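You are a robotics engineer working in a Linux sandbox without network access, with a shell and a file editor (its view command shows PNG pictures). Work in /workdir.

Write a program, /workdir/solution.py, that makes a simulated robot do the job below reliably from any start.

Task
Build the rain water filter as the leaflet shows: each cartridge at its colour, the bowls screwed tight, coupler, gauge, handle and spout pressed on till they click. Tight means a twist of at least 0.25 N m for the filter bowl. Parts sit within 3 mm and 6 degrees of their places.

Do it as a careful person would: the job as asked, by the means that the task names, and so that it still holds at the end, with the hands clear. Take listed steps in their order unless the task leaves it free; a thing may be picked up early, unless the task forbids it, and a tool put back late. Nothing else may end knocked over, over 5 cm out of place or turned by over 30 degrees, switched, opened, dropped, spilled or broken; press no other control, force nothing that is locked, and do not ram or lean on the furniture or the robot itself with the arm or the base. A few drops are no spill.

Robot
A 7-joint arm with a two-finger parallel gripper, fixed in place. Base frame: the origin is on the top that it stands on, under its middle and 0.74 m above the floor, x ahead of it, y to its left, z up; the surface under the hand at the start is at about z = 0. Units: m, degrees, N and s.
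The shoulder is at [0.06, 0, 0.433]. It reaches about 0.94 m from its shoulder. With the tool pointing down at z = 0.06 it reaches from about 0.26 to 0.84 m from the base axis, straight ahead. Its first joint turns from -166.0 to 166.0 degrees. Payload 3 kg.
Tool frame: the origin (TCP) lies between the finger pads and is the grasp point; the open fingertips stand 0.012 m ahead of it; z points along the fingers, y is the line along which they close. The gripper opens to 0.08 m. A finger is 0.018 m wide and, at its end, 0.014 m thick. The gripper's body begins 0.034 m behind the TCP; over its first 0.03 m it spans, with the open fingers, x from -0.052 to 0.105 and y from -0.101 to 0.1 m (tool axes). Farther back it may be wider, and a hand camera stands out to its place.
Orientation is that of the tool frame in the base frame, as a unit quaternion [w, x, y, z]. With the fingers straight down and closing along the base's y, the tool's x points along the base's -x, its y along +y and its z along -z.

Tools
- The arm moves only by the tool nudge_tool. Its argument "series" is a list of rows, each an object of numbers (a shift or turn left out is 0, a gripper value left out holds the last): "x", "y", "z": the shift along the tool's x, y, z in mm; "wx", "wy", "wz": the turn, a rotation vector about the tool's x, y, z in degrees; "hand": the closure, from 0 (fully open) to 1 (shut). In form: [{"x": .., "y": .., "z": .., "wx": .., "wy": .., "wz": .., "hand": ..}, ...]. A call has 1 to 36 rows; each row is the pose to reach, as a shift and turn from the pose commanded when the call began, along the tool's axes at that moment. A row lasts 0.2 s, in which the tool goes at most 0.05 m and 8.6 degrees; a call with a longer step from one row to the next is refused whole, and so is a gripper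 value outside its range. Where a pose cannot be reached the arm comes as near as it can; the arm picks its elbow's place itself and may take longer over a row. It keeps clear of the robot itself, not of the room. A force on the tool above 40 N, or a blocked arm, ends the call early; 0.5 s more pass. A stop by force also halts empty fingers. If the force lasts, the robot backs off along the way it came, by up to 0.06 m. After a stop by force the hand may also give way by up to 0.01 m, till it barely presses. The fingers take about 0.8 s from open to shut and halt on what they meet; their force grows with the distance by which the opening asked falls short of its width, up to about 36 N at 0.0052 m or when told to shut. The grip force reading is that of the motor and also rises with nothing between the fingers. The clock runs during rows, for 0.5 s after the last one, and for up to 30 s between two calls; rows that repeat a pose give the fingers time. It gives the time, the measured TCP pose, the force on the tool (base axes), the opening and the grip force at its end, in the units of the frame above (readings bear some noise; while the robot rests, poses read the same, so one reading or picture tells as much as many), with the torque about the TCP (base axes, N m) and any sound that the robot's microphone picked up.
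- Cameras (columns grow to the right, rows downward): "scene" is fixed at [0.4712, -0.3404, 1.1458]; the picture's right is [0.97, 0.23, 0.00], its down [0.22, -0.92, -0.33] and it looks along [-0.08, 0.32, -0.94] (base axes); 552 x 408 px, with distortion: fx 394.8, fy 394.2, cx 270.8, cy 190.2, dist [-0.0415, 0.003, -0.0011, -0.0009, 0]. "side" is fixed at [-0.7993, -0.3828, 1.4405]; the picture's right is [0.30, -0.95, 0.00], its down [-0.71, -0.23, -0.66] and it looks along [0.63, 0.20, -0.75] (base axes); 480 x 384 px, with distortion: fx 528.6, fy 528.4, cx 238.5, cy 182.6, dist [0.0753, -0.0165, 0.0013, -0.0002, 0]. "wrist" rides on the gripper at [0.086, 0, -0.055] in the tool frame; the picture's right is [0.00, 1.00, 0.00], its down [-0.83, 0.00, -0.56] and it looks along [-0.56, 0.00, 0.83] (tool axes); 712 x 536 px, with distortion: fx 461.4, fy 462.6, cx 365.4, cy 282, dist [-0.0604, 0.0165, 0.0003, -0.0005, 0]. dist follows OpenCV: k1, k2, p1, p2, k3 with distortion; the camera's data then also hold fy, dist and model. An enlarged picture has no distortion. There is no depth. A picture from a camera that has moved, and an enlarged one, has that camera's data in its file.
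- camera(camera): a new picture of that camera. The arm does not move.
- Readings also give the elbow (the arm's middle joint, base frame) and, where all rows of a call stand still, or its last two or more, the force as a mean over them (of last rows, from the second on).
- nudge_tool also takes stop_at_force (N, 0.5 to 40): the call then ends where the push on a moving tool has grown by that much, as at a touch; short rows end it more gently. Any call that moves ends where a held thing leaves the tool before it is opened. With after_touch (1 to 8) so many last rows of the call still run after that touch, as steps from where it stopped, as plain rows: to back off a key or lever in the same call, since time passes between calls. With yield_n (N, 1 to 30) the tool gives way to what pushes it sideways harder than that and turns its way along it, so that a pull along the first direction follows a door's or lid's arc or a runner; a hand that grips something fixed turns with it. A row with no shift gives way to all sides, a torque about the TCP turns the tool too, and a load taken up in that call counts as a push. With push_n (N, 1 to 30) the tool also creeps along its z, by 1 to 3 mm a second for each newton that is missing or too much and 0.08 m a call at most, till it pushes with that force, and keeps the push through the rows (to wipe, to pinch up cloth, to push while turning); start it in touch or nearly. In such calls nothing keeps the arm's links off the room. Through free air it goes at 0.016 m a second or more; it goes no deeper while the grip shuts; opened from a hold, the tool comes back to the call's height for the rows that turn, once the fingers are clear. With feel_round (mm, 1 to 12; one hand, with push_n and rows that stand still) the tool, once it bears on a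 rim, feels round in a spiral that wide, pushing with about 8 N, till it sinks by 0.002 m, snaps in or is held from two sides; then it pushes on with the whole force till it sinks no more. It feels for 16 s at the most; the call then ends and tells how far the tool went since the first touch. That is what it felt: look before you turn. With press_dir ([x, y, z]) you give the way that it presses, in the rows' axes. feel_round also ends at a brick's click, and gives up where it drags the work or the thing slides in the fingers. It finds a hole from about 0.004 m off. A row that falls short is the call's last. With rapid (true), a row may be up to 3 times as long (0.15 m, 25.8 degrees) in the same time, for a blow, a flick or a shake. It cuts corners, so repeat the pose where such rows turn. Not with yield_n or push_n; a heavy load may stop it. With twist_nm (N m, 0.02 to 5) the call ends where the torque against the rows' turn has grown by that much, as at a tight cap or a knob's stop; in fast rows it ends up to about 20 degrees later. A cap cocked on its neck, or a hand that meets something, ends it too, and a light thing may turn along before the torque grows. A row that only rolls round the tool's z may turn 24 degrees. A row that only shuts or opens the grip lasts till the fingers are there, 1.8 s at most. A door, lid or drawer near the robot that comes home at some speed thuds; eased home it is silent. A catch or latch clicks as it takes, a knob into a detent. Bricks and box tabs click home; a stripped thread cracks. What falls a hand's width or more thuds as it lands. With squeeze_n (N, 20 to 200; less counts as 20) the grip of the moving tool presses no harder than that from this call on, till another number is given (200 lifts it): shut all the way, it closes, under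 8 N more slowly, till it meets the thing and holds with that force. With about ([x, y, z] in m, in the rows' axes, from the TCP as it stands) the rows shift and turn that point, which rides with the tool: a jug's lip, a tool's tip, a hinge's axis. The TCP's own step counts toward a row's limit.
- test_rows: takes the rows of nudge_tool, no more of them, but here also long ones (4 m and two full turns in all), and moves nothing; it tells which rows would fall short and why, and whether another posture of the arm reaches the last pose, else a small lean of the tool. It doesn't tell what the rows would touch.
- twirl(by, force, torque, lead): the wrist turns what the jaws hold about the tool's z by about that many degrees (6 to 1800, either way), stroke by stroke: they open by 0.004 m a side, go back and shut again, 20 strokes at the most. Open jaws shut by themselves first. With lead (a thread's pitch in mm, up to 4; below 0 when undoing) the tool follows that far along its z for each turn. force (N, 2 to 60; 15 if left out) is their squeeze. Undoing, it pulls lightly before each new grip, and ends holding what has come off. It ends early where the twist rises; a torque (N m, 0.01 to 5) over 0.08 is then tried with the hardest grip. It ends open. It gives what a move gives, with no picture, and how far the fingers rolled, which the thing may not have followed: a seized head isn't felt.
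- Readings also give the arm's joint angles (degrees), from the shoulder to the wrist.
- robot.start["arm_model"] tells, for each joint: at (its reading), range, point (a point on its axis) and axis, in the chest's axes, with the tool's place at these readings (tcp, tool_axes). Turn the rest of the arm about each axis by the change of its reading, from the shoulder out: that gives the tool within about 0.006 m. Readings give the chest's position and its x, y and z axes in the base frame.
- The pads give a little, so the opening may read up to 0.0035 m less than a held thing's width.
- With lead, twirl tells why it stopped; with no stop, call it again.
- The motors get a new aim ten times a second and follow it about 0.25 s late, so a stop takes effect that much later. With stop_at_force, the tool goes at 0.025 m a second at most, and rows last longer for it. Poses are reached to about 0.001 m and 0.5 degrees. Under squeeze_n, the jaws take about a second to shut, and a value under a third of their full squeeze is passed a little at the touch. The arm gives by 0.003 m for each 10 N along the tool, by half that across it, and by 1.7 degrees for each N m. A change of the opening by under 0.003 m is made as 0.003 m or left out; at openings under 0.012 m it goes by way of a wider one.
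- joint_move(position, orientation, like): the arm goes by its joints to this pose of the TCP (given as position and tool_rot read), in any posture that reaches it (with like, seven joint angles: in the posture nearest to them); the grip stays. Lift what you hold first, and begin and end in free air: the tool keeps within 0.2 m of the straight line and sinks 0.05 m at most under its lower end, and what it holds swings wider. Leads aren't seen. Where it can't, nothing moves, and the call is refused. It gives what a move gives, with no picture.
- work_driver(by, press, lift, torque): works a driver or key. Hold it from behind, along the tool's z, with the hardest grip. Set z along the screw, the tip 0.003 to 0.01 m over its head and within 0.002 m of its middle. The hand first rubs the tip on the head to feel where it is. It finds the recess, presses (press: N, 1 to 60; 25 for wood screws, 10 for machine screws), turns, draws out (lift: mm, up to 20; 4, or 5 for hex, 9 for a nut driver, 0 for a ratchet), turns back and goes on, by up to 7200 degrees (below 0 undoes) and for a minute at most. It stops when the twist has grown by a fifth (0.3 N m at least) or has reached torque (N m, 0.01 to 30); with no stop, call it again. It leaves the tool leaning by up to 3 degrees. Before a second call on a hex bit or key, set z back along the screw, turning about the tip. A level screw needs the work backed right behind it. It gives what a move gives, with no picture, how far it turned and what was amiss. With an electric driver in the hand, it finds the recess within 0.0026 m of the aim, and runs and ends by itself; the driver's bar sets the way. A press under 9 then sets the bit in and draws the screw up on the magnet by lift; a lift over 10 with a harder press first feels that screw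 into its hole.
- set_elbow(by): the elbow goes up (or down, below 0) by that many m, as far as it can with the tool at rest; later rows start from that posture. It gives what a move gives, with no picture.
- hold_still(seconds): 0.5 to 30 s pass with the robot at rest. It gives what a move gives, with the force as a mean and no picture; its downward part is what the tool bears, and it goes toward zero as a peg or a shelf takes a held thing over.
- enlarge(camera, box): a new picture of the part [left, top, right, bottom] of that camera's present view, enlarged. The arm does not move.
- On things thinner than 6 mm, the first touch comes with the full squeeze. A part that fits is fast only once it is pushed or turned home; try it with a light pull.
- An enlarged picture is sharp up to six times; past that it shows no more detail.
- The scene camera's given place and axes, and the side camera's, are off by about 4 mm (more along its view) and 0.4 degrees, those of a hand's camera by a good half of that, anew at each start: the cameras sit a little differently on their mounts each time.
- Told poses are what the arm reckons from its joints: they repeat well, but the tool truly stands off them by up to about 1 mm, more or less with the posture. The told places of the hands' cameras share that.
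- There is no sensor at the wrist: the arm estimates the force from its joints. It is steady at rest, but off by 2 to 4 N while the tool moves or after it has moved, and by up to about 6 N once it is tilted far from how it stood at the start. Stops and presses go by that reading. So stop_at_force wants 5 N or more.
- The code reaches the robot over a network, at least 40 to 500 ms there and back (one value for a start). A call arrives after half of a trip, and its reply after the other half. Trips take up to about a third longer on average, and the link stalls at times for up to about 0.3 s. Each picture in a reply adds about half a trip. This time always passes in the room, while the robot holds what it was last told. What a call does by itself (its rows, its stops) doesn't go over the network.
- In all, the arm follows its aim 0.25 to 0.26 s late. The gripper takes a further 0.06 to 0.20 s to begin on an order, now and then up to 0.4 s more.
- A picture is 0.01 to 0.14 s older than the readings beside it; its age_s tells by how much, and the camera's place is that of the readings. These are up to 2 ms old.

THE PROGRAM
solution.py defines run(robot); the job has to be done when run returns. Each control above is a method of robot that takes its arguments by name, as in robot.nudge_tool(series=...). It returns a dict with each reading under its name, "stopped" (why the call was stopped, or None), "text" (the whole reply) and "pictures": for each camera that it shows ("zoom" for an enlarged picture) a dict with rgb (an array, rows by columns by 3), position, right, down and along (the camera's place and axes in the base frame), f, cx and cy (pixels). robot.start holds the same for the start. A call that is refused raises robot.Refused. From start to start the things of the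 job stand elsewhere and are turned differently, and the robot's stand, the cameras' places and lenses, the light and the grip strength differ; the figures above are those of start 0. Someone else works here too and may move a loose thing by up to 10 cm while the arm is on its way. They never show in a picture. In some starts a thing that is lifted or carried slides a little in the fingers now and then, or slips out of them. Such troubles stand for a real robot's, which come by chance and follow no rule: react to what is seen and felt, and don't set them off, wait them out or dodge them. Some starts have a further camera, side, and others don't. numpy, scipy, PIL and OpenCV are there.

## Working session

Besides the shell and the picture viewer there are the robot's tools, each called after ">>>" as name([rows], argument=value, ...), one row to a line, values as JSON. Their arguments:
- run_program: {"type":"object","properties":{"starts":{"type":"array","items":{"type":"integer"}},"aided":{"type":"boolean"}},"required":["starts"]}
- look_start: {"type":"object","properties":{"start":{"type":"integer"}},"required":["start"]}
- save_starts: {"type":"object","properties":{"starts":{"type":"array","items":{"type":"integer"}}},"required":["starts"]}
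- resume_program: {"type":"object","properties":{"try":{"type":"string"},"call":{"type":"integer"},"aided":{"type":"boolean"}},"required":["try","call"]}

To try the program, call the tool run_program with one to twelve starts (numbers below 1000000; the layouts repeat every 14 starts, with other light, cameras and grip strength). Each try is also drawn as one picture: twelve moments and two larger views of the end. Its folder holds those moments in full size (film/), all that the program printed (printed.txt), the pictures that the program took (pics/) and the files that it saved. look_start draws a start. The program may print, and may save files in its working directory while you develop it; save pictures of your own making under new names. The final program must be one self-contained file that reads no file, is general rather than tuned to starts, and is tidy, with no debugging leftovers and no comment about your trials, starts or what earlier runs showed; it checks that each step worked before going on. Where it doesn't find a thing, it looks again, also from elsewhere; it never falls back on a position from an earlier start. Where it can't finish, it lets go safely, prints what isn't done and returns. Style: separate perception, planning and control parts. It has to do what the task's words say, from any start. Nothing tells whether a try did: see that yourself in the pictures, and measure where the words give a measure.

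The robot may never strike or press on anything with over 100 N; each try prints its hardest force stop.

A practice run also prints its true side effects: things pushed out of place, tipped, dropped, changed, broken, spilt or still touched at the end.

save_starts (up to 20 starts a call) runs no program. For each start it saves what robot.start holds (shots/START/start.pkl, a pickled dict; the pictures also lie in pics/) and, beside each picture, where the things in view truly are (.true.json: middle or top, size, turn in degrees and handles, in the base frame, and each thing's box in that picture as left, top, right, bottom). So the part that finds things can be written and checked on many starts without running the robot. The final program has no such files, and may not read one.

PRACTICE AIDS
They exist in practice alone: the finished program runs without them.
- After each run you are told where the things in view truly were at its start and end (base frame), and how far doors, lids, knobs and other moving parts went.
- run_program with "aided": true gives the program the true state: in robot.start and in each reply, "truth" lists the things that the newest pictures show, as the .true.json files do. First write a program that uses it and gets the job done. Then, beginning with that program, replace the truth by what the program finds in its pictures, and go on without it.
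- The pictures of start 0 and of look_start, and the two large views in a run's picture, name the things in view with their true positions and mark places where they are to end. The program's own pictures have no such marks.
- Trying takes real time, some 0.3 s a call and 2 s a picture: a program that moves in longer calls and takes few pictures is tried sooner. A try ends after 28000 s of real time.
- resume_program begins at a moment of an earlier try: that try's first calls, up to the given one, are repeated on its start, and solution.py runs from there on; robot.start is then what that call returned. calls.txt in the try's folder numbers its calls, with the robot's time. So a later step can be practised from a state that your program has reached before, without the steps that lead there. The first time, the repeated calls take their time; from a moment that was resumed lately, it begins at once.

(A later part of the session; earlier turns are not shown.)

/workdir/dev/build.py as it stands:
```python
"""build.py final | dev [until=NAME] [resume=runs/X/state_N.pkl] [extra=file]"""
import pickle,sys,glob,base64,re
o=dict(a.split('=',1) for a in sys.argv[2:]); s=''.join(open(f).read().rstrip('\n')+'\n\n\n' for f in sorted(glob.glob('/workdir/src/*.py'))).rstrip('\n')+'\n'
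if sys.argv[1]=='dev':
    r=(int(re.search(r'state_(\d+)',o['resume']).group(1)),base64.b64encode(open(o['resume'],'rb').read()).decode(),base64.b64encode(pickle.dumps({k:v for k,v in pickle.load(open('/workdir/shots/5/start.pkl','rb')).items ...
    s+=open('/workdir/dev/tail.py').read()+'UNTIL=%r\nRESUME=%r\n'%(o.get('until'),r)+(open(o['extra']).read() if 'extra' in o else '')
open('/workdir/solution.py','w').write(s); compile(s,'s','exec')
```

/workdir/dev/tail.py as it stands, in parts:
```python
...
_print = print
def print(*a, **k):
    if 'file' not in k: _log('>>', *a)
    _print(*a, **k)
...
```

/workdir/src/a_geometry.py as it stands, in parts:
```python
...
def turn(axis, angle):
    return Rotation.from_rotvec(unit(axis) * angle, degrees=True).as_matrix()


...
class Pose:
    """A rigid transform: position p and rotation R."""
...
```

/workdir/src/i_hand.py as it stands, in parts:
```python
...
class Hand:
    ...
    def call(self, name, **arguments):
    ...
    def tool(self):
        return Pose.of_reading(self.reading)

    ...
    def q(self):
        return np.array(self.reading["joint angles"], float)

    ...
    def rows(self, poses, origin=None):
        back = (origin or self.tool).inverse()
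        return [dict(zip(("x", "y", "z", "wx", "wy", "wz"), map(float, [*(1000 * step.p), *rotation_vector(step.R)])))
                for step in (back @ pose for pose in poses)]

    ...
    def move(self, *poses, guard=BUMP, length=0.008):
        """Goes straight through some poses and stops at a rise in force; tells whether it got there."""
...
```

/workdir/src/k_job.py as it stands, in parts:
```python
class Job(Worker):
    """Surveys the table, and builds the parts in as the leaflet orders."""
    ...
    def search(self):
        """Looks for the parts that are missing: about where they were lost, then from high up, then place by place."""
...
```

View /tmp/m.png

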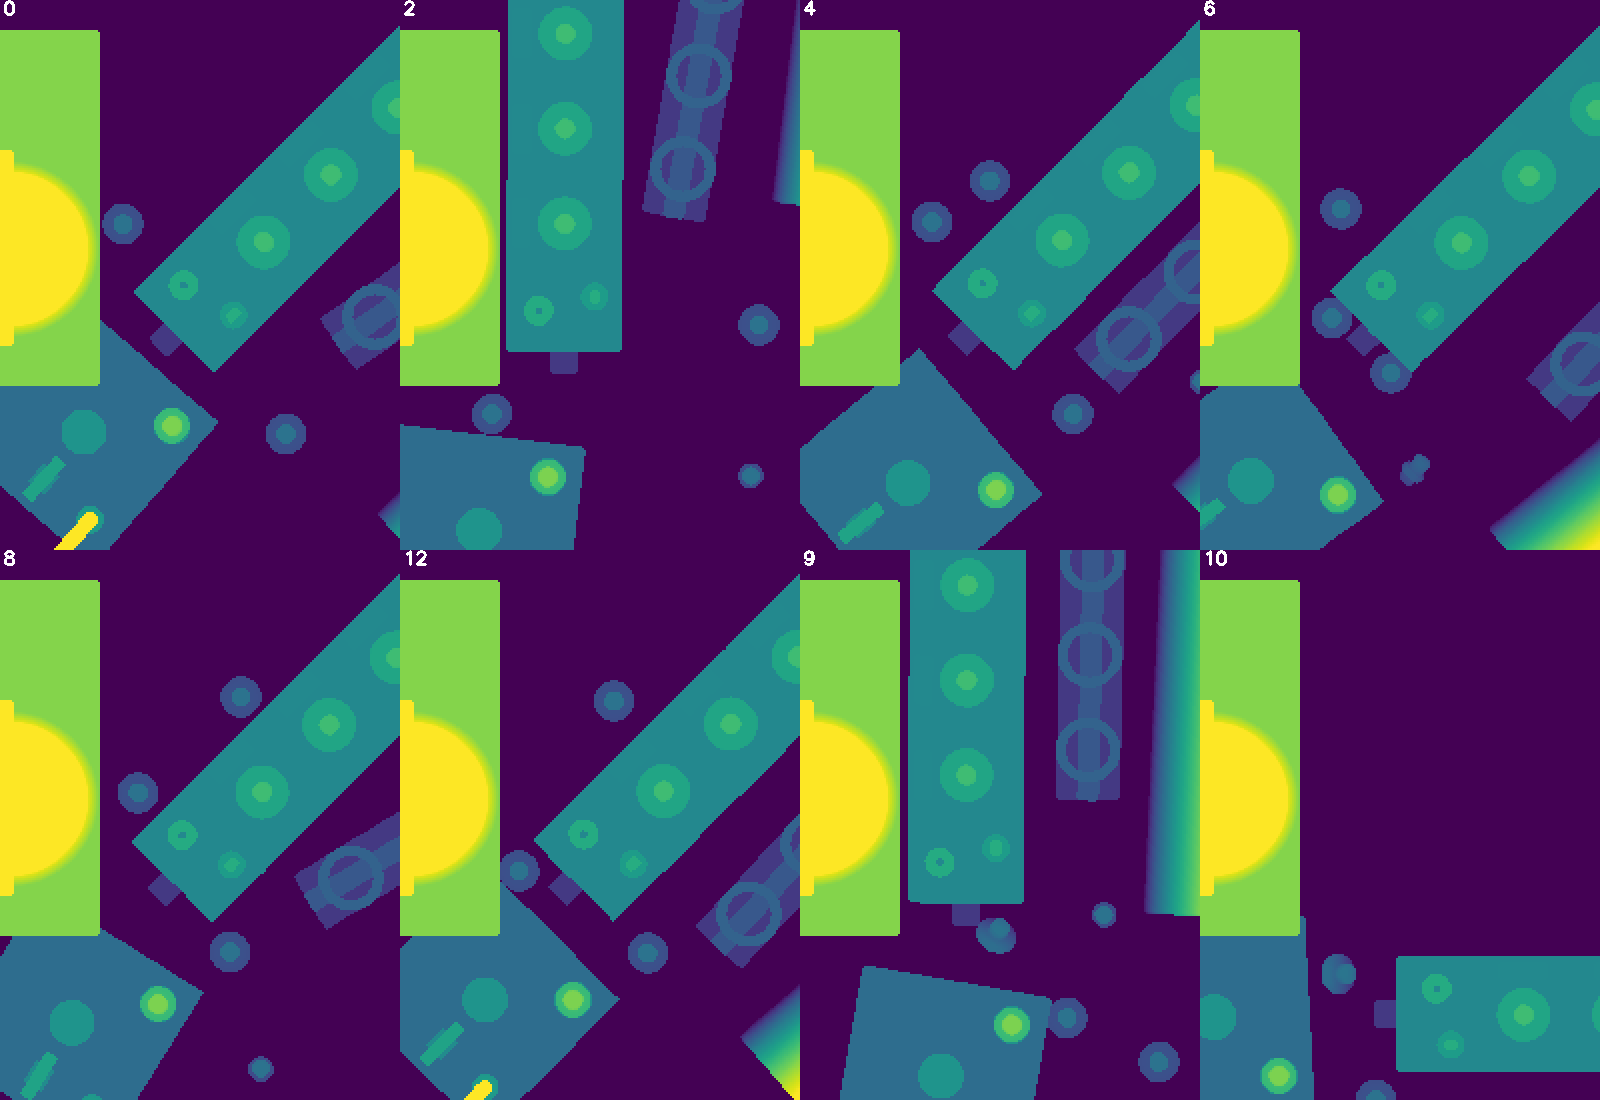

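```bash
cd /workdir && cat dev/calls.py; grep -n "" runs/030_start28/log.txt | head -40; ls runs/030_start28 | head -30; cat dev/tail.py
```

```text
import pickle,sys,numpy as np
np.set_printoptions(suppress=True,linewidth=200,precision=1)
f=open(f'/workdir/runs/{sys.argv[1]}/calls.pkl','rb'); a,b=int(sys.argv[2]),int(sys.argv[3])
while True:
    try: n,name,kw,r=pickle.load(f)
    except EOFError: break
    if a<=n<=b and 'position' in r:
        k={x:y for x,y in kw.items() if x not in('series','position','orientation','like')}
        last=kw.get('series',[{}])[-1]
        print(n,name[:5],len(kw.get('series',[])),'t%.1f'%r.get('time_s',0),{x:round(y,1) for x,y in last.items() if abs(y)>.05},k,'p',np.array(r['position'])*1000,'F',np.array(r['ft_force']),'T',np.round(r['torque'],2).tolist(),'gap %.1f'%(r['finger_gap']*1000),(r['stopped'] or '')[:int(sys.argv[4]) if len(sys.argv)>4 else 30],r.get('heard') or '')
1:   0    0 ===== survey
2:  35   57 calibrate [ 1.9 -1.1 -3. ] [-0.3  0.2  0.1] manifold [ 0.3775  0.075  -0.    ] 45.15
3:  35   59 study bowl [875. 240.  29.] doubt False shade 0.00
4:  35   59 study bowl [730. 352.  30.] doubt False shade 0.00
5:  35   59 study bowl [615. 223.  66.] doubt False shade 0.00
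6:  35   63 study seal [501. -12.  19.] doubt False shade 0.00
7:  35   63 study seal [423. -67.  19.] doubt False shade 0.00
8:  35   63 study seal [578.  42.  18.] doubt False shade 0.00
9:  35   66 study coupler [ 220. -176.   61.] doubt False shade 0.00
10:  35   71 study plug [ 149. -369.   15.] doubt False shade 0.00
11:  35   71 study plug [172.  25.  15.] doubt False shade 0.00
12:  35   71 study plug [ 335. -184.   14.] doubt True shade 0.00
13:  35   76 study cartridge [678.  87.  46.] doubt True shade 0.43
14:  35   76 study cartridge [523. 295.  46.] doubt True shade -1.16
15:  35   76 study cartridge [747. 201.  45.] doubt True shade -0.31
16:  35   79 study handle [  91. -229.   42.] doubt False shade 0.00
17:  35   84 study spout [ 119. -293.   86.] doubt False shade 0.00
18:  35   86 study strainer [  90. -383.   14.] doubt False shade 0.00
19:  35   91 study gauge [ 131. -183.   45.] doubt True shade 0.00
20:  35   91 find_parts missing []
21:  37  102 find_again plug [ 334.7 -184.3    0.3] d [-0.2 -0.4  0.7] tilt 0
22:  37  102 study plug [ 335. -184.   14.] doubt False shade 0.00
23:  39  105 find_again cartridge [680.7  86.8  -0.7] d [ 2.3 -0.3 -1.5] tilt 0
24:  39  105 study cartridge [681.  87.  44.] doubt False shade 0.40
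25:  41  107 find_again cartridge [523.8 295.8  -0.8] d [ 0.9  0.8 -1.4] tilt 0
26:  41  107 study cartridge [524. 296.  44.] doubt False shade -1.35
27:  43  109 find_again cartridge [747.2 200.2  -0.1] d [-0.  -0.5 -0.2] tilt 0
28:  43  109 study cartridge [747. 200.  45.] doubt False shade -0.19
29:  46  113 find_again gauge None
30:  61  133 study gauge [ 132. -182.   45.] doubt True shade 0.00
31:  61  133 find_parts missing []
32:  66  140 find_again gauge None
33:  70  145 study gauge [ 133. -182.   28.] doubt True shade 0.00
34:  70  145 find_parts missing []
35:  73  148 find_again gauge [ 134.1 -183.     9.1] d [ 1.1 -0.5  0. ] tilt 0
36:  73  148 study gauge [ 134. -183.   28.] doubt False shade 0.00
37:  73  148 ===== clearing
38:  79  157 enter cost 1.2 tilt 60 w 38 pitch 60 p [525. 301.  77.] q [ 44.  53.   1.  83. -33.  98. -25.]
39:  80  158 find_again cartridge [523.8 296.5  -0.5] d [-0.1  0.7  0.3] tilt 0
40:  82  160 find_again cartridge [523.8 296.4  -1.1] d [ 0.1 -0.1 -0.6] tilt 0
calls.pkl
calls.txt
film
film.png
log.txt
looks.pkl
pics
printed.txt
solution.py
state_0000.pkl
state_0073.pkl
state_0091.pkl
state_0116.pkl
state_0124.pkl
state_0148.pkl
state_0211.pkl
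state_0256.pkl
state_0300.pkl
state_0326.pkl
state_0351.pkl
state_0377.pkl
state_0393.pkl
state_0413.pkl
state_0429.pkl
state_0445.pkl
state_0460.pkl
state_0479.pkl
state_0511.pkl
state_0543.pkl


# ---- development only ----
import pickle, io, time, traceback, base64, sys
np.set_printoptions(suppress=True, linewidth=200, precision=4)
_NAMED = {k.name: k for k in list(globals().values()) if isinstance(k, Kind)}
_NAMED.update({"seat " + s.name: s for step in LEAFLET for s in step})
_NAMED.update({k: v for k, v in list(globals().items()) if isinstance(v, type) and v.__module__ == Pose.__module__})
_IDS = {id(v): k for k, v in _NAMED.items()}
class _P(pickle.Pickler):
    def persistent_id(s, o): return _IDS.get(id(o))
class _U(pickle.Unpickler):
    def persistent_load(s, k): return _NAMED[k]
def _dumps(o):
    f = io.BytesIO(); _P(f).dump(o); return f.getvalue()
def _loads(b): return _U(io.BytesIO(b)).load()
class Spy:
    def __init__(s, robot, first=0): s.robot = robot; s.Refused = robot.Refused; s.n = first; s.start = robot.start; s.f = open('calls.pkl', 'wb'); s.t0 = time.time()
    def __getattr__(s, name):
        def f(**kw):
            s.n += 1
            try: r = getattr(s.robot, name)(**kw)
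            except s.Refused as e:
                pickle.dump((s.n, name, kw, {'refused': str(e)}), s.f); _log('refused', name, str(e)[:80]); raise
            q = dict(r)
            if name == 'enlarge':
                z = dict(r['pictures']['zoom']); z['rgb'] = cv2.imencode('.png', z['rgb'])[1].tobytes(); q['pictures'] = {'zoom': z}
            pickle.dump((s.n, name, kw, q), s.f); s.f.flush()
            if r.get('stopped') or r.get('heard'): _log(name, 'STOP', str(r.get('stopped'))[:70], r.get('heard'), 'F', r.get('ft_force'), 'p', r.get('position'))
            return r
        return f
_S = {}
def _log(*a):
    if 'spy' in _S: print('%4d %4.0f' % (_S['spy'].n, time.time() - _S['spy'].t0), *a, file=_S['log'], flush=True)
_print = print
def print(*a, **k):
    if 'file' not in k: _log('>>', *a)
    _print(*a, **k)
def _trace(owner, name, show):
    inner = owner[name] if isinstance(owner, dict) else getattr(owner, name)
    def f(*a, **k):
        r = inner(*a, **k)
        try: _log(name, show(r, *a, **k))
        except Exception as e: _log(name, 'show failed', e)
        return r
    owner.__setitem__(name, f) if isinstance(owner, dict) else setattr(owner, name, f)
def _d(a, b):
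    d = a.inverse() @ b; return '%s %s' % ((d.p * 1000).round(1), rotation_vector(d.R).round(1))
def _st(s): return s and 'cost %.1f tilt %.0f w %.0f pitch %.0f p %s q %s' % (s.cost, angle_between(s.tool.axis, -Z), s.grasp.width * 1000, s.grasp.pitch, (s.tool.p * 1000).round(), s.posture.round())
_trace(globals(), 'fit_held', lambda r, v, p, t: '%s %.2f d %s %s' % (p.kind.name, r.support, ((r.pose.p - p.pose.p) @ t.R * 1000).round(1), (rotation_vector(r.pose.R @ p.pose.R.T) @ t.R).round(1)))
_trace(Scene, 'correction', lambda r, s, v, t, p, h=None: '%s %s %s' % (t.kind.name, ((r(p) - p) * 1000).round(2), rotation_vector(r.R).round(2)))
_trace(Scene, 'find_again', lambda r, s, v, p, th: '%s %s' % (p.kind.name, r and '%s d %s tilt %.0f' % ((r.p * 1000).round(1), ((r.p - p.pose.p) * 1000).round(1), angle_between(r.axis, Z))))
_trace(Scene, 'calibrate', lambda r, s, *a: _d(Pose(), r) + ' manifold %s %.2f' % (s.manifold.pose.p, bearing(s.manifold.pose.R[:, 0])))
_trace(Scene, 'find_parts', lambda r, s, v: 'missing %s' % [k.name for k in s.missing()])
_trace(Scene, 'height_at', lambda r, s, v, p, *a: '%s %s' % (p.kind.name, r and round(r * 1000, 1)))
_trace(Scene, 'study', lambda r, s, v, t: '%s %s doubt %s shade %.2f' % (t.kind.name, (t.centre * 1000).round(), t.doubtful, t.shade))
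_trace(Hand, 'twist', lambda r, s, st, ax, a, *b, **k: '%.0f %s Tz %.2f F %s off %s' % (a, r, s.reading['torque'][2], s.force, ((s.tool.p - ax)[:2] * 1000).round(1)))
_trace(Worker, 'enter', lambda r, s, st: _st(st))
_trace(Hand, 'shut', lambda r, s, *a: 'gap %.1f force %s' % (s.gap * 1000, s.reading['grip_force']))
_trace(Hand, 'press', lambda r, s, free, limit, floor, *a: 'limit %s load %s over floor %.1f' % (limit, (s.force - free).round(1), (s.tool.p[2] - floor) * 1000))
_look = Worker.look
def _look2(s):
    v = _look(s); pickle.dump((s.hand.robot.n, _dumps(_state(s))), _S['looks']); _S['looks'].flush(); return v
Worker.look = _look2
def _state(job): return {k: v for k, v in job.__dict__.items() if k != 'hand'}
_attempt = Job.attempt
def _attempt2(s, name, *a):
    _log('=====', name); open('state_%04d.pkl' % s.hand.robot.n, 'wb').write(_dumps(_state(s)))
    if UNTIL and name.startswith(UNTIL): s.finish = lambda: None; raise SystemExit
    return _attempt(s, name, *a)
Job.attempt = _attempt2
_init = Job.__init__
def _init2(s, robot):
    if RESUME: robot.start = dict(_loads(base64.b64decode(RESUME[2])), **robot.start)
    _init(s, robot)
    if RESUME: s.__dict__.update(_loads(base64.b64decode(RESUME[1]))); s.hand.call('hold_still', seconds=0.5)
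Job.__init__ = _init2
_run = run
def run(robot):
    _S.update(spy=Spy(robot, RESUME[0] if RESUME else 0), log=open('log.txt', 'w'), looks=open('looks.pkl', 'wb'))
    try: _run(_S['spy'])
    except SystemExit: pass
    except Exception: print(traceback.format_exc()[-900:])
    _log('end')
```

```bash
cd /workdir && sed -n 38,75p runs/030_start28/log.txt | cut -c1-200; python dev/calls.py 030_start28 84 135 | cut -c1-220
```

```text
  79  157 enter cost 1.2 tilt 60 w 38 pitch 60 p [525. 301.  77.] q [ 44.  53.   1.  83. -33.  98. -25.]
  80  158 find_again cartridge [523.8 296.5  -0.5] d [-0.1  0.7  0.3] tilt 0
  82  160 find_again cartridge [523.8 296.4  -1.1] d [ 0.1 -0.1 -0.6] tilt 0
  84  163 shut gap 37.4 force 37.2
  90  174 >> clearing: the arm cannot get down there
  91  175 ===== clearing
  95  183 enter cost 1.0 tilt 60 w 38 pitch 60 p [404. 374.  78.] q [ 40.  54.   7.  79.   1. 107.   7.]
  96  184 fit_held cartridge 0.76 d [-4.2 -0.4 -6.5] [ 0.1 -5.8  0.1]
  98  189 fit_held cartridge 0.74 d [ 0.4 -0.2 -0.5] [ 0.  -0.1  0.1]
 100  194 nudge_tool STOP stopped in row 20: the force on the tool changed by as much as was ask None F [-0.8, 3.7, 3.1] p [0.4045, 0.3739, 0.077]
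 104  201 enter cost 1.0 tilt 60 w 38 pitch 60 p [404. 373.  78.] q [ 40.  54.   7.  79.   1. 107.   7.]
 105  202 find_again cartridge [399.8 370.   -0.3] d [-0.2  0.  -0.3] tilt 0
 107  205 find_again cartridge [400.2 370.   -0.6] d [ 0.4 -0.  -0.3] tilt 0
 109  208 shut gap 37.2 force 37.2
 115  219 >> clearing: the arm cannot get down there
 116  220 ===== clearing
 120  230 enter cost 1.0 tilt 60 w 38 pitch 60 p [404. 374.  79.] q [ 40.  54.   7.  79.   1. 107.   7.]
 121  230 fit_held cartridge 0.72 d [-2.5 -0.1 -4.2] [ 0.  -4.4 -0.1]
 123  235 fit_held cartridge 0.66 d [-13.6  -0.4   7.4] [ 0.1 -0.   0.1]
 123  235 >> clearing: it has shifted in the fingers
 124  240 ===== clearing
 126  243 enter cost 1.1 tilt 64 w 38 pitch 64 p [405. 375.  94.] q [ 41.  58.   6.  73.   2. 114.   7.]
 127  244 fit_held cartridge 0.74 d [-0.5  0.  -0.4] [ 0.  -0.2  0.1]
 129  249 fit_held cartridge 0.68 d [ 0.   0.  -0.4] [ 0.  -0.   0.1]
 131  254 nudge_tool STOP stopped in row 20: the force on the tool changed by as much as was ask None F [-0.1, 3.6, 1.3] p [0.4058, 0.3742, 0.0931]
 135  260 enter cost 1.0 tilt 60 w 38 pitch 60 p [404. 373.  78.] q [ 40.  54.   7.  79.   1. 107.   7.]
 136  261 find_again cartridge [400.2 369.5  -0.3] d [ 0.2 -0.5 -0.3] tilt 0
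 138  264 find_again cartridge [400.1 369.4  -0.7] d [-0.1 -0.1 -0.3] tilt 0
 140  266 shut gap 36.3 force 36.4
 147  285 >> clearing: the arm cannot get down there
 148  286 ===== seal 3
 153  296 enter cost 1.0 tilt 60 w 38 pitch 60 p [404. 373.  78.] q [ 40.  54.   7.  79.   1. 107.   7.]
 154  297 fit_held cartridge 0.75 d [-10.1   0.1  -6.6] [-0.  -6.9 -0. ]
 156  303 fit_held cartridge 0.75 d [-0.1  0.3 -0.2] [-0.1 -0.1 -0.1]
 158  308 nudge_tool STOP stopped in row 19: the force on the tool changed by as much as was ask None F [0.5, 3.6, 3.8] p [0.4037, 0.3732, 0.0824]
 165  316 enter cost 0.0 tilt 0 w 5 pitch 0 p [405. -87.  28.] q [ -14.    8.   -0.  163.    0.    9. -153.]
 166  317 find_again seal [423.3 -67.3  15.7] d [ 0.2 -0.6 -0.8] tilt 0
 168  320 find_again seal [423.6 -67.2  15.4] d [ 0.3  0.1 -0.3] tilt 0
84 nudge 3 t175.3 {'hand': 1.0} {'squeeze_n': 200.0} p [524.4 301.9  77. ] F [0.8 2.2 2.2] T [0.29, -0.08, 0.07] gap 37.4  
85 nudge 4 t177.1 {'x': 19.1, 'z': -10.8, 'wx': 0.3, 'wy': 0.4, 'wz': 0.3} {'stop_at_force': 32.0} p [524.1 301.4  98.8] F [ 2.8  4.5 -1.7] T [-0.07, 0.13, -0.09] gap 37.4  
86 nudge 8 t181.0 {'x': 62.3, 'y': -0.4, 'z': -35.9, 'wy': -0.1} {'stop_at_force': 25.0} p [524.6 301.2 170.4] F [ 0.5  3.3 -0.4] T [0.08, -0.14, 0.06] gap 37.4  
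87 joint 0 t183.4 {} {} p [445.7  77.1 281.4] F [-0.2  2.4 -1.7] T [0.0, 0.09, 0.09] gap 37.4  
88 joint 0 t185.0 {} {} p [328.4  32.5 236.7] F [ 1.5  0.4 -0.3] T [0.08, 0.12, -0.11] gap 37.4  
89 joint 0 t186.1 {} {} p [178.7  24.6 202.1] F [ 6.9  3.2 -3.6] T [0.01, -0.38, -0.06] gap 37.4  
91 nudge 2 t187.4 {'x': 1.8, 'y': 0.4, 'z': 1.3, 'wx': 0.4, 'wy': 0.7, 'wz': -0.2} {'stop_at_force': 25.0} p [177.1  25.2 203.4] F [ 8.8 -0.4 -3.6] T [0.26, -0.19, -0.38] gap 37.2  
92 joint 0 t190.2 {} {} p [426.7 -26.6 290.7] F [-0.4 -0.1 -1.1] T [0.24, 0.11, -0.14] gap 37.2  
93 joint 0 t192.1 {} {} p [487.3 181.3 261.6] F [ 1.7 -0.4  0.2] T [0.23, 0.0, -0.07] gap 37.2  
94 joint 0 t194.1 {} {} p [403.7 373.5 171.3] F [2.1 1.9 1.1] T [0.35, -0.19, -0.01] gap 37.2  
97 nudge 12 t199.0 {'x': -67.7, 'y': 0.3, 'z': 38.5, 'wy': 5.8, 'wz': -0.4} {'stop_at_force': 11.0} p [404.3 373.9  93. ] F [-0.1  2.7  1.7] T [0.31, -0.16, 0.13] gap 37.2  
99 nudge 2 t200.5 {'x': -0.1, 'z': 0.3, 'wx': 0.1, 'wy': 0.3, 'wz': 0.3} {'stop_at_force': 11.0} p [404.4 374.   93. ] F [-0.1  2.8  0.4] T [0.16, -0.06, 0.03] gap 37.2  
100 nudge 20 t205.2 {'x': -16.4, 'z': 7.8, 'wy': -0.1} {'stop_at_force': 6.0} p [404.5 373.9  77. ] F [-0.8  3.7  3.1] T [0.17, -0.22, 0.21] gap 37.2 stopped in row 20: the force o 
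101 nudge 1 t206.3 {'hand': 0.4} {} p [404.5 373.9  77. ] F [-0.8  3.9  2.9] T [0.16, -0.23, 0.23] gap 49.2  
102 nudge 10 t211.1 {'x': 84.8, 'y': 0.3, 'z': -37.9} {'stop_at_force': 25.0} p [404.1 373.7 169.9] F [-0.1  2.2 -0.5] T [0.17, 0.1, 0.1] gap 49.2  
103 joint 0 t214.1 {} {} p [403.9 372.8 170.6] F [2.3 1.3 1.2] T [0.19, -0.01, -0.08] gap 49.2  
106 nudge 9 t218.0 {'x': -45.7, 'y': 0.6, 'z': 25.9, 'wx': -0.1, 'wy': -0.1} {'stop_at_force': 11.0} p [403.5 373.8 117.9] F [-0.2  2.3  2.7] T [0.28, -0.14, 0.13] gap 49.2  
108 nudge 9 t221.3 {'x': -35.2, 'y': -0.7, 'z': 20.0, 'wx': -0.1, 'wy': -0.1} {'stop_at_force': 11.0} p [404.4 373.4  78.3] F [0.  2.  5.5] T [0.37, -0.33, 0.09] gap 49.2  
109 nudge 3 t223.0 {'hand': 1.0} {'squeeze_n': 200.0} p [404.4 373.5  78.3] F [0.  2.1 5.6] T [0.36, -0.32, 0.09] gap 37.2  
110 nudge 4 t224.7 {'x': 18.3, 'y': 0.1, 'z': -10.4, 'wy': 0.3, 'wz': 0.2} {'stop_at_force': 32.0} p [404.6 373.1  98.4] F [ 1.1  3.2 -0.2] T [0.07, -0.02, 0.01] gap 37.2  
111 nudge 9 t228.7 {'x': 62.5, 'y': 0.4, 'z': -35.7, 'wx': 0.3, 'wy': -0.1, 'wz': -0.2} {'stop_at_force': 25.0} p [404.1 373.4 170.5] F [-0.2  0.6  1.2] T [0.22, -0.07, -0.17] gap 37.2  
112 joint 0 t231.3 {} {} p [407.9 260.6 232.3] F [3.7 2.8 0.5] T [0.1, 0.13, 0.01] gap 37.2  
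113 joint 0 t233.0 {} {} p [343.1 146.6 260.4] F [ 1.1  1.3 -0.3] T [0.03, 0.08, 0.03] gap 37.2  
114 joint 0 t234.6 {} {} p [178.9  25.8 203.4] F [ 9.9  2.5 -1.1] T [0.34, 0.03, -0.39] gap 37.2  
116 nudge 2 t235.8 {'x': 0.8, 'y': -0.8, 'z': 2.1, 'wx': 0.5, 'wy': 0.4, 'wz': 0.1} {'stop_at_force': 25.0} p [177.8  25.2 203.6] F [11.   6.2  3.9] T [0.39, -0.06, -0.31] gap 37.0  
117 joint 0 t239.5 {} {} p [385.4 165.9 314.5] F [ 0.9  1.7 -0.7] T [0.11, 0.16, -0.05] gap 37.0  
118 joint 0 t241.5 {} {} p [417.3 356.8 512.4] F [ 1.8 -0.4 -1.2] T [0.07, 0.22, -0.12] gap 36.7  
119 joint 0 t243.6 {} {} p [404.3 373.2 171.1] F [1.6 1.7 0.8] T [0.26, 0.0, 0.02] gap 36.7  
122 nudge 12 t248.4 {'x': -67.7, 'y': 0.6, 'z': 37.7, 'wx': -0.1, 'wy': 4.5, 'wz': 0.1} {'stop_at_force': 11.0} p [404.5 374.4  93.3] F [-0.4  2.3  1.7] T [0.14, -0.2, 0.08] gap 36.2  
124 nudge 9 t253.0 {'x': 69.7, 'y': 0.1, 'z': -33.8, 'wx': 0.5, 'wz': 0.1} {'stop_at_force': 25.0} p [404.5 374.2 170.9] F [1.8 3.1 0.8] T [0.17, -0.08, -0.03] gap 36.2  
125 joint 0 t254.9 {} {} p [405.4 374.9 176.1] F [ 0.4  2.8 -0.7] T [0.08, -0.03, -0.02] gap 36.2  
128 nudge 11 t259.4 {'x': -60.1, 'y': -0.4, 'z': 28.9, 'wx': 0.2, 'wy': 0.2, 'wz': 0.1} {'stop_at_force': 11.0} p [405.7 374.2 109.6] F [1.5 3.2 2.9] T [0.21, -0.2, 0.09] gap 36.2  
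130 nudge 2 t260.9 {'x': -0.3, 'y': 0.6, 'z': 0.3, 'wx': -0.4, 'wy': -0.2, 'wz': -0.1} {'stop_at_force': 11.0} p [404.7 375.3 109.5] F [1.  2.9 0.9] T [0.25, -0.1, 0.05] gap 36.2  
131 nudge 20 t265.6 {'x': -16.5, 'y': -1.0, 'z': 8.0, 'wx': 0.2, 'wy': 0.1, 'wz': -0.1} {'stop_at_force': 6.0} p [405.8 374.2  93.1] F [-0.1  3.6  1.3] T [-0.06, -0.05, 0.2] gap 36.2 stopped in row 20: the force o 
132 nudge 1 t266.7 {'hand': 0.4} {} p [405.8 374.1  93. ] F [0.2 3.6 0.9] T [-0.05, -0.09, 0.18] gap 49.0  
133 nudge 9 t271.1 {'x': 74.0, 'y': 0.5, 'z': -35.5} {'stop_at_force': 25.0} p [405.9 374.2 175.2] F [ 0.6  1.8 -1.1] T [0.15, 0.03, 0.04] gap 49.0  
134 joint 0 t274.0 {} {} p [403.4 372.6 171. ] F [2.6 2.5 0.2] T [0.13, 0.2, -0.09] gap 49.0  
```

```bash
cd /workdir && cat > /tmp/x.py <<'EOF'
def _work(s):
    h=s.hand
    R=_R
    def at(x,y,foot): return Pose((x,y,foot+0.077),R)
    h.move(at(0.26,0.025,0.2),guard=25,length=0.015)
    for y,foot in ((0.025,0.22),(0.025,0.17),(0.025,0.14),(0.025,0.115),(0.025,0.09),(0.025,0.06),(0.06,0.115),(-0.02,0.115),(-0.07,0.115),(0.1,0.115)):
        h.move(at(0.215,h.tool.p[1],max(foot,h.tool.p[2]-0.077)),at(0.215,y,foot),guard=25)
        f0=h.force; t0=np.array(h.reading['torque'])
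        way=h.way([at(0.15,y,foot)],0.002)[:36]
        r=h.call('nudge_tool',series=h.rows(way),stop_at_force=5.0)
        _print(y,foot,'x %.1f z %.1f'%(h.tool.p[0]*1000,h.tool.p[2]*1000),'F0',f0,'F',h.force,'T',(np.array(h.reading['torque'])-t0).round(2),'q',h.q.round()[[1,3,5]],str(r['stopped'])[:60])
        if foot==0.115 and y==0.025: h.call('camera',camera='scene')
    h.move(at(0.26,0.025,0.2),guard=25,length=0.015)
Job.work=_work; Job.finish=lambda s:None
EOF
python - <<'EOF'
import pickle,numpy as np
from scipy.spatial.transform import Rotation
f=open('/workdir/runs/030_start28/calls.pkl','rb')
while True:
    n,name,kw,r=pickle.load(f)
    if n==89: break
w,x,y,z=kw['orientation']; R=Rotation.from_quat([x,y,z,w]).as_matrix(); print(R.round(2),kw['position'],np.round(kw['like']))
open('/tmp/x.py','a').write('_R=np.array(%r)\n'%R.tolist())
EOF
mkdir -p /tmp/r; cp runs/030_start28/state_0073.pkl /tmp/r/state_0088.pkl; python dev/build.py dev resume=/tmp/r/state_0088.pkl extra=/tmp/x.py
```

```text
[[-0.5  -0.   -0.87]
 [-0.    1.    0.  ]
 [ 0.87  0.   -0.5 ]] [0.17671339159176244, 0.025021214111663262, 0.20299999999999968] [-30.   4.  34. 166.   3.  71.   3.]
```

>>> resume_program(try="030_start28", call=88)

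```text
start 28: the program ran to its end; ended at 298 s after 24 calls; force stops 0; side effects: wf carbon is still touched; picture: runs/033_start28/film.png
truly, at the start (base frame, m): bowl seal middle [0.58, 0.041, 0.018], turned -145.0 degrees; mesh cartridge middle [0.751, 0.2, 0.045], turned -179.0 degrees; cartridge plug middle [0.172, 0.025, 0.014], turned -131.0 degrees; bowl seal middle [0.502, -0.013, 0.018], turned -145.0 degrees; sediment cartridge middle [0.682, 0.086, 0.045], turned -41.0 degrees; cartridge plug middle [0.335, -0.185, 0.014], turned -76.0 degrees; bowl seal middle [0.424, -0.068, 0.018], turned -145.0 degrees; carbon cartridge middle [0.525, 0.295, 0.045], turned -40.0 degrees; cartridge plug middle [0.15, -0.37, 0.014], turned -161.0 degrees; inlet strainer middle [0.091, -0.385, 0.014], turned -139.0 degrees; filter bowl middle [0.616, 0.222, 0.065], turned -173.0 degrees; filter bowl middle [0.732, 0.352, 0.029], turned -59.0 degrees; filter bowl middle [0.881, 0.241, 0.029], turned -100.0 degrees; hose coupler middle [0.221, -0.177, 0.062], turned -131.0 degrees; pressure gauge middle [0.133, -0.183, 0.028], turned -131.0 degrees; tap handle middle [0.093, -0.23, 0.041], turned -131.0 degrees
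truly, at the end (base frame, m): bowl seal middle [0.58, 0.041, 0.018], turned -145.0 degrees; mesh cartridge middle [0.751, 0.2, 0.045], turned -179.0 degrees; cartridge plug middle [0.172, 0.025, 0.014], turned -131.0 degrees; bowl seal middle [0.502, -0.013, 0.018], turned -145.0 degrees; sediment cartridge middle [0.682, 0.086, 0.045], turned -41.0 degrees; cartridge plug middle [0.335, -0.185, 0.014], turned -76.0 degrees; bowl seal middle [0.424, -0.068, 0.018], turned -145.0 degrees; carbon cartridge middle [0.257, 0.024, 0.244], turned -127.0 degrees; cartridge plug middle [0.15, -0.37, 0.014], turned -161.0 degrees; inlet strainer middle [0.091, -0.385, 0.014], turned -139.0 degrees; filter bowl middle [0.616, 0.222, 0.065], turned -173.0 degrees; filter bowl middle [0.732, 0.352, 0.029], turned -59.0 degrees; filter bowl middle [0.881, 0.241, 0.029], turned -100.0 degrees; hose coupler middle [0.221, -0.177, 0.062], turned -131.0 degrees; pressure gauge middle [0.133, -0.183, 0.028], turned -131.0 degrees; tap handle middle [0.093, -0.23, 0.041], turned -131.0 degrees
0.025 0.22 x 160.5 z 298.3 F0 [2.3 1.2 0. ] F [-0.5  0.8  0.1] T [ 0.11 -0.24 -0.02] q [-25. 169.  94.] stopped in row 30: the force on the tool changed by as much 
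0.025 0.17 x 175.3 z 247.1 F0 [ 0.  -1.3  1. ] F [-0.5  0.4 -0.6] T [0.19 0.06 0.05] q [ -9. 167.  81.] stopped in row 22: the force on the tool changed by as much 
0.025 0.14 x 177.3 z 217.1 F0 [1.8 0.1 0.6] F [2.3 0.9 0.4] T [0.05 0.02 0.12] q [ -0. 166.  74.] stopped in row 22: the force on the tool changed by as much 
0.025 0.115 x 179.8 z 191.6 F0 [1.7 2.  1.6] F [ 3.8 -0.3 -1.4] T [ 0.16  0.31 -0.3 ] q [  7. 165.  69.] stopped in row 20: the force on the tool changed by as much 
0.025 0.09 x 182.2 z 167.4 F0 [3.1 0.  1.9] F [ 2.2  0.8 -1.5] T [-0.02  0.1  -0.03] q [ 14. 164.  64.] stopped in row 19: the force on the tool changed by as much 
0.025 0.06 x 180.0 z 137.0 F0 [ 1.1 -0.6  0.5] F [ 4.1 -0.8  0.5] T [-0.02  0.16  0.04] q [ 22. 162.  59.] stopped in row 20: the force on the tool changed by as much 
0.06 0.115 x 183.5 z 191.3 F0 [-0.6 -1.  -0.4] F [2.4 2.1 0.6] T [-0.1   0.13  0.27] q [  8. 164.  68.] stopped in row 18: the force on the tool changed by as much 
-0.02 0.115 x 178.6 z 191.6 F0 [ 1.3  1.6 -1.9] F [ 1.1 -0.5  0.6] T [ 0.21 -0.35 -0.09] q [  6. 165.  69.] stopped in row 22: the force on the tool changed by as much 
-0.07 0.115 x 162.4 z 191.7 F0 [0.6 0.4 2.4] F [ 1.9  0.  -0.7] T [-0.01  0.21 -0.1 ] q [  6. 167.  68.] None
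0.1 0.115 x 150.7 z 191.8 F0 [ 1.2 -0.7  0.9] F [ 1.9 -0.5  0.1] T [ 0.1   0.07 -0.09] q [  6. 167.  66.] None
```

```bash
cd /workdir && ls runs/033_start28/pics runs/033_start28/film; python dev/calls.py 033_start28 0 200 150| cut -c1-330 | sed -n 2,12p
```

```text
runs/033_start28/film:
00_0s.png
01_20s.png
02_46s.png
03_62s.png
04_105s.png
05_118s.png
06_145s.png
07_162s.png
08_193s.png
09_227s.png
10_258s.png
11_298s.png

runs/033_start28/pics:
123_scene.json
123_scene.png
90 nudge 7 t190.3 {'x': 76.2, 'y': -24.3, 'z': 5.2, 'wx': 4.0, 'wy': 25.6, 'wz': -11.5} {'stop_at_force': 25} p [260.   25.6 276.9] F [0.8 0.5 0.4] T [0.24, -0.03, -0.16] gap 37.4  
91 nudge 9 t193.3 {'x': 39.9, 'y': -0.9, 'z': 29.0, 'wx': -0.1, 'wy': -0.1, 'wz': -0.5} {'stop_at_force': 25} p [215.1  25.2 296.4] F [2.3 1.2 0. ] T [0.0, 0.13, -0.09] gap 37.4  
92 nudge 33 t200.1 {'x': 33.2, 'y': -0.3, 'z': 56.0, 'wx': 0.1, 'wy': 0.1, 'wz': -0.1} {'stop_at_force': 5.0} p [160.5  24.2 298.3] F [-0.5  0.8  0.1] T [0.11, -0.11, -0.11] gap 37.0 stopped in row 30: the force on the tool changed by as much as was asked; the commanded pose now lies on the row's line, as far along as the tool g
93 nudge 15 t205.2 {'x': -71.8, 'y': 0.6, 'z': -21.2, 'wx': 0.2, 'wy': 0.3, 'wz': 0.3} {'stop_at_force': 25} p [215.   25.3 245.3] F [ 0.  -1.3  1. ] T [-0.04, -0.18, -0.3] gap 37.0  
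94 nudge 33 t210.3 {'x': 33.7, 'y': -0.4, 'z': 55.6, 'wx': 0.1, 'wy': -0.3, 'wz': -0.1} {'stop_at_force': 5.0} p [175.3  25.4 247.1] F [-0.5  0.4 -0.6] T [0.15, -0.12, -0.25] gap 37.0 stopped in row 22: the force on the tool changed by as much as was asked; the commanded pose now lies on the row's line, as far along as the tool 
95 nudge 10 t213.9 {'x': -45.9, 'y': -0.7, 'z': -19.3, 'wx': -0.3, 'wy': 0.1, 'wz': 0.2} {'stop_at_force': 25} p [214.7  24.2 216.1] F [1.8 0.1 0.6] T [0.07, -0.01, -0.11] gap 37.0  
96 nudge 33 t219.0 {'x': 33.1, 'y': 0.8, 'z': 55.6, 'wx': -0.2, 'wz': -0.4} {'stop_at_force': 5.0} p [177.3  24.6 217.1] F [2.3 0.9 0.4] T [0.12, 0.01, 0.01] gap 36.9 stopped in row 22: the force on the tool changed by as much as was asked; the commanded pose now lies on the row's line, as far along as the tool got 
97 nudge 10 t222.3 {'x': -40.6, 'y': 0.4, 'z': -20.1, 'wx': 0.3, 'wz': 0.2} {'stop_at_force': 25} p [215.2  25.2 192.3] F [1.7 2.  1.6] T [0.03, -0.13, 0.13] gap 36.9  
98 nudge 33 t227.1 {'x': 32.2, 'y': -0.4, 'z': 56.7, 'wy': -0.1, 'wz': -0.3} {'stop_at_force': 5.0} p [179.8  25.4 191.6] F [ 3.8 -0.3 -1.4] T [0.19, 0.18, -0.17] gap 36.9 stopped in row 20: the force on the tool changed by as much as was asked; the commanded pose now lies on the row's line, as far along as the tool got 
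100 nudge 10 t230.6 {'x': -38.9, 'y': -0.2, 'z': -18.3, 'wy': -0.1, 'wz': -0.3} {'stop_at_force': 25} p [214.3  25.5 167.6] F [3.1 0.  1.9] T [0.08, 0.05, -0.07] gap 36.9  
101 nudge 33 t235.2 {'x': 31.6, 'y': -0.1, 'z': 56.0, 'wx': -0.1, 'wz': 0.5} {'stop_at_force': 5.0} p [182.2  24.6 167.4] F [ 2.2  0.8 -1.5] T [0.06, 0.15, -0.1] gap 36.9 stopped in row 19: the force on the tool changed by as much as was asked; the commanded pose now lies on the row's line, as far along as the tool got 
```

View /workdir/runs/033_start28/film.png

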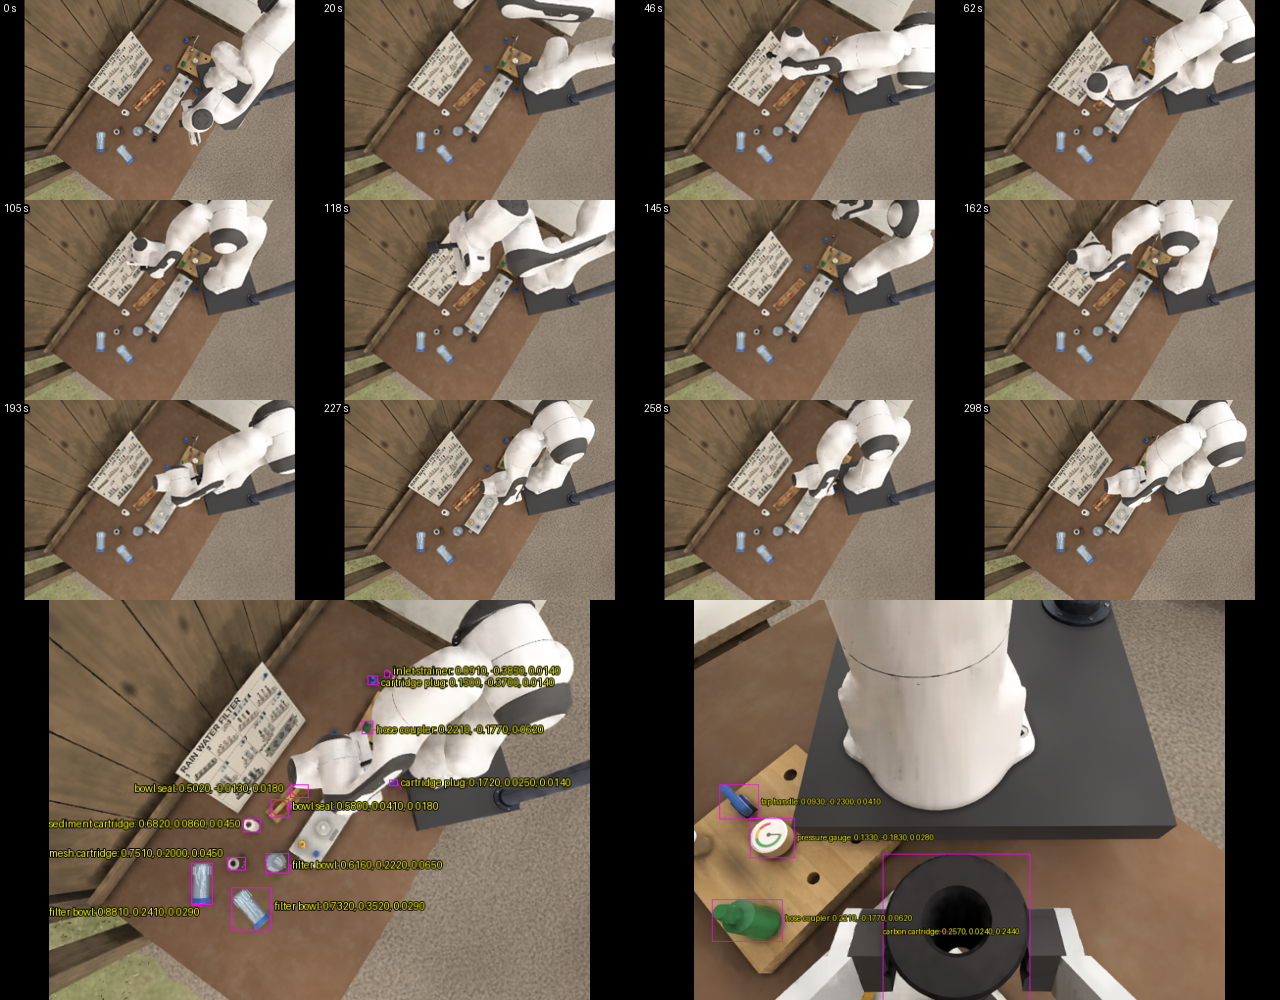

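```bash
cd /workdir && cat > /tmp/x.py <<'EOF'
import re
def _work(s):
    h=s.hand
    def pose(x,y,z,tilt,yaw=0): return Pose((x,y,z),turn(Z,yaw)@turn(Y,180+tilt))
    h.move(pose(0.26,0.025,0.2,60),guard=25,length=0.015)
    first=True
    for y,yaw in ((0.025,0),(-0.07,0),(-0.07,-30),(0.025,30)):
      for tilt in (30,45,60,75):
        out=[]
        for z in (0.03,0.06,0.08,0.10,0.13,0.17):
            way=[pose(0.24,y,0.16,tilt,yaw),pose(0.24,y,z,tilt,yaw)]+[pose(0.22-0.002*k,y,z,tilt,yaw) for k in range(34)]
            r=h.call('test_rows',series=h.rows(way)); w=r.get('would fall short')
            if w and first: _print(str(w)[:400]); first=False
            m=re.search(r'\d+',str(w)) if w else None
            out.append('%3d%s'%(220-2*(int(m.group())-3),'b' if 'body' in str(w)[:160] else 'j') if m else ' ok ')
        _print(y,yaw,tilt,*out)
Job.work=_work; Job.finish=lambda s:None
EOF
python dev/build.py dev resume=/tmp/r/state_0088.pkl extra=/tmp/x.py
```

```text
(no output)
```

>>> resume_program(try="030_start28", call=88)

```text
start 28: the program ran to its end; ended at 206 s after 98 calls; force stops 0; side effects: wf carbon is still touched; picture: runs/034_start28/film.png
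truly, at the start (base frame, m): bowl seal middle [0.58, 0.041, 0.018], turned -145.0 degrees; mesh cartridge middle [0.751, 0.2, 0.045], turned -179.0 degrees; cartridge plug middle [0.172, 0.025, 0.014], turned -131.0 degrees; bowl seal middle [0.502, -0.013, 0.018], turned -145.0 degrees; sediment cartridge middle [0.682, 0.086, 0.045], turned -41.0 degrees; cartridge plug middle [0.335, -0.185, 0.014], turned -76.0 degrees; bowl seal middle [0.424, -0.068, 0.018], turned -145.0 degrees; carbon cartridge middle [0.525, 0.295, 0.045], turned -40.0 degrees; cartridge plug middle [0.15, -0.37, 0.014], turned -161.0 degrees; inlet strainer middle [0.091, -0.385, 0.014], turned -139.0 degrees; filter bowl middle [0.616, 0.222, 0.065], turned -173.0 degrees; filter bowl middle [0.732, 0.352, 0.029], turned -59.0 degrees; filter bowl middle [0.881, 0.241, 0.029], turned -100.0 degrees; hose coupler middle [0.221, -0.177, 0.062], turned -131.0 degrees; pressure gauge middle [0.133, -0.183, 0.028], turned -131.0 degrees; tap handle middle [0.093, -0.23, 0.041], turned -131.0 degrees
truly, at the end (base frame, m): bowl seal middle [0.58, 0.041, 0.018], turned -145.0 degrees; mesh cartridge middle [0.751, 0.2, 0.045], turned -179.0 degrees; cartridge plug middle [0.172, 0.025, 0.014], turned -131.0 degrees; bowl seal middle [0.502, -0.013, 0.018], turned -145.0 degrees; sediment cartridge middle [0.682, 0.086, 0.045], turned -41.0 degrees; cartridge plug middle [0.335, -0.185, 0.014], turned -76.0 degrees; bowl seal middle [0.424, -0.068, 0.018], turned -145.0 degrees; carbon cartridge middle [0.254, 0.024, 0.167], turned -122.0 degrees; cartridge plug middle [0.15, -0.37, 0.014], turned -161.0 degrees; filter bowl middle [0.616, 0.222, 0.065], turned -173.0 degrees; filter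 bowl middle [0.732, 0.352, 0.029], turned -59.0 degrees; filter bowl middle [0.881, 0.241, 0.029], turned -100.0 degrees; hose coupler middle [0.221, -0.177, 0.062], turned -131.0 degrees; pressure gauge middle [0.133, -0.183, 0.028], turned -131.0 degrees; tap handle middle [0.093, -0.23, 0.041], turned -131.0 degrees; swan neck spout middle [0.12, -0.293, 0.085], turned -41.0 degrees
row 6, 7, 8, 9, 10, 11, 12, 13, 14, 15, 16, 17, 18, 19, 20, 21, 22, 23, 24, 25, 26, 27, 28, 29, 30, 31, 32, 33, 34, 35, 36 (row 6: the arm would meet the robot's body; short by 0.004 m and 0.0 degrees; no clear posture reaches the last pose from here)
0.025 0 30 214j 218j 216j 214j 200b 194j
0.025 0 45 184b 190b 190b 184b 166b 176b
0.025 0 60 158b 162b 160b 158b 166b 172b
0.025 0 75  ok   ok  158b 156b 166b 172b
-0.07 0 30 190b 194b 192b 188b 170j 184j
-0.07 0 45 162b 166b 166b 158b  ok  168j
-0.07 0 60  ok   ok  160b 158b 154b 162b
-0.07 0 75  ok   ok  158b 158b 156b 162b
-0.07 -30 30 194b 198b 196b 194b 180b 174j
-0.07 -30 45 162b 166b 174b 174b  ok   ok 
-0.07 -30 60  ok  164b 174b 174b  ok   ok 
-0.07 -30 75  ok  166b 174b 172b  ok   ok 
0.025 30 30 212j 216j 214j 212j 200b 206b
0.025 30 45 186b 190b 190b 184b 168b 178j
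0.025 30 60 164b 168b 172b 172b 170b 178b
0.025 30 75  ok  166b 172b 172b 170b 178b
```

```bash
cd /workdir
for s in 27 28 30; do tail -1 runs/030_start$s/log.txt; stat -c '%w %y' runs/030_start$s/log.txt; done; grep -n "fit_held\|>>\|STOP" runs/030_start27/log.txt | cut -c1-170 | head -50
```

```text
 298  549 end
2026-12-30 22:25:24.750133595 +0000 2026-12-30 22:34:34.026765940 +0000
 543  987 end
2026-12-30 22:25:24.574133587 +0000 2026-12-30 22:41:51.740650567 +0000
 333  904 end
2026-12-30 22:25:24.018133564 +0000 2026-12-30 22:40:28.231535816 +0000
46:  75  171 fit_held seal 0.87 d [-0.5  1.1 -0.8] [-3.2  9.1  1.6]
48:  77  177 fit_held seal 0.89 d [ 0.  -0.2 -0.4] [-0.1  0.1  0. ]
50:  79  185 nudge_tool STOP stopped in row 29: the force on the tool changed by as much as was ask None F [-0.5, 0.6, 1.5] p [0.2167, 0.0505, 0.0737]
55:  95  208 nudge_tool STOP stopped in row 12: the force on the tool changed by as much as was ask None F [0.9, 0.8, 0.5] p [0.2097, 0.0229, 0.0738]
65: 129  269 joint_move STOP the held thing left the tool; the commanded pose is now the measured o thud F [0.8, 0.4, 0.7] p [0.3985, 0.2105, 0.1916]
66: 129  269 >> seal 2: the arm stopped on its way: the held thing left the tool; the commanded pose is now the measured one
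76: 144  291 nudge_tool STOP stopped in row 5: the force on the tool changed by as much as was aske None F [2.1, 1.0, 2.0] p [0.3851, 0.269, 0.03]
80: 156  312 fit_held seal 0.86 d [ 4.5  0.7 -0.8] [-4.  11.1  0.8]
82: 156  313 >> seal 2: it has shifted in the fingers
86: 165  331 fit_held seal 0.86 d [-0.6  0.8  0.1] [0.3 0.2 0.1]
87: 166  336 nudge_tool STOP stopped in row 17: the held thing left the tool; the commanded pose is None F [0.9, 1.1, 0.6] p [-0.0375, 0.4945, 0.046]
88: 166  336 >> seal 2: it has slipped out of the fingers
98: 188  370 fit_held seal 0.82 d [-0.3  1.7  0.1] [ 0.1  0.  -0. ]
100: 190  375 fit_held seal 0.85 d [ 0.1 -0.6  0. ] [ 0. -0.  0.]
102: 192  382 nudge_tool STOP stopped in row 29: the force on the tool changed by as much as was ask None F [0.6, 1.6, -0.4] p [0.2153, 0.1471, 0.0703]
107: 210  408 nudge_tool STOP stopped in row 13: the force on the tool changed by as much as was ask None F [-1.0, -0.3, 0.1] p [0.216, 0.1192, 0.0703]
115: 233  445 >> seal 1: it is not where it was
122: 241  458 >> seal 1: it is not where it was
129: 249  470 >> seal 1: it is not where it was
136: 257  483 >> seal 1: it is not where it was
143: 265  495 >> seal 1: it is not where it was
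150: 273  508 >> seal 1: it is not where it was
157: 281  520 >> seal 1: it is not where it was
164: 289  533 >> seal 1: it is not where it was
171: 297  546 >> seal 1: it is not where it was
173: 298  549 >> Not done: seal 1, cartridge 1, cartridge 2, cartridge 3, plug 1, plug 2, plug 3, bowl 1, bowl 2, bowl 3, strainer, coupler, gauge, spout, handle
```

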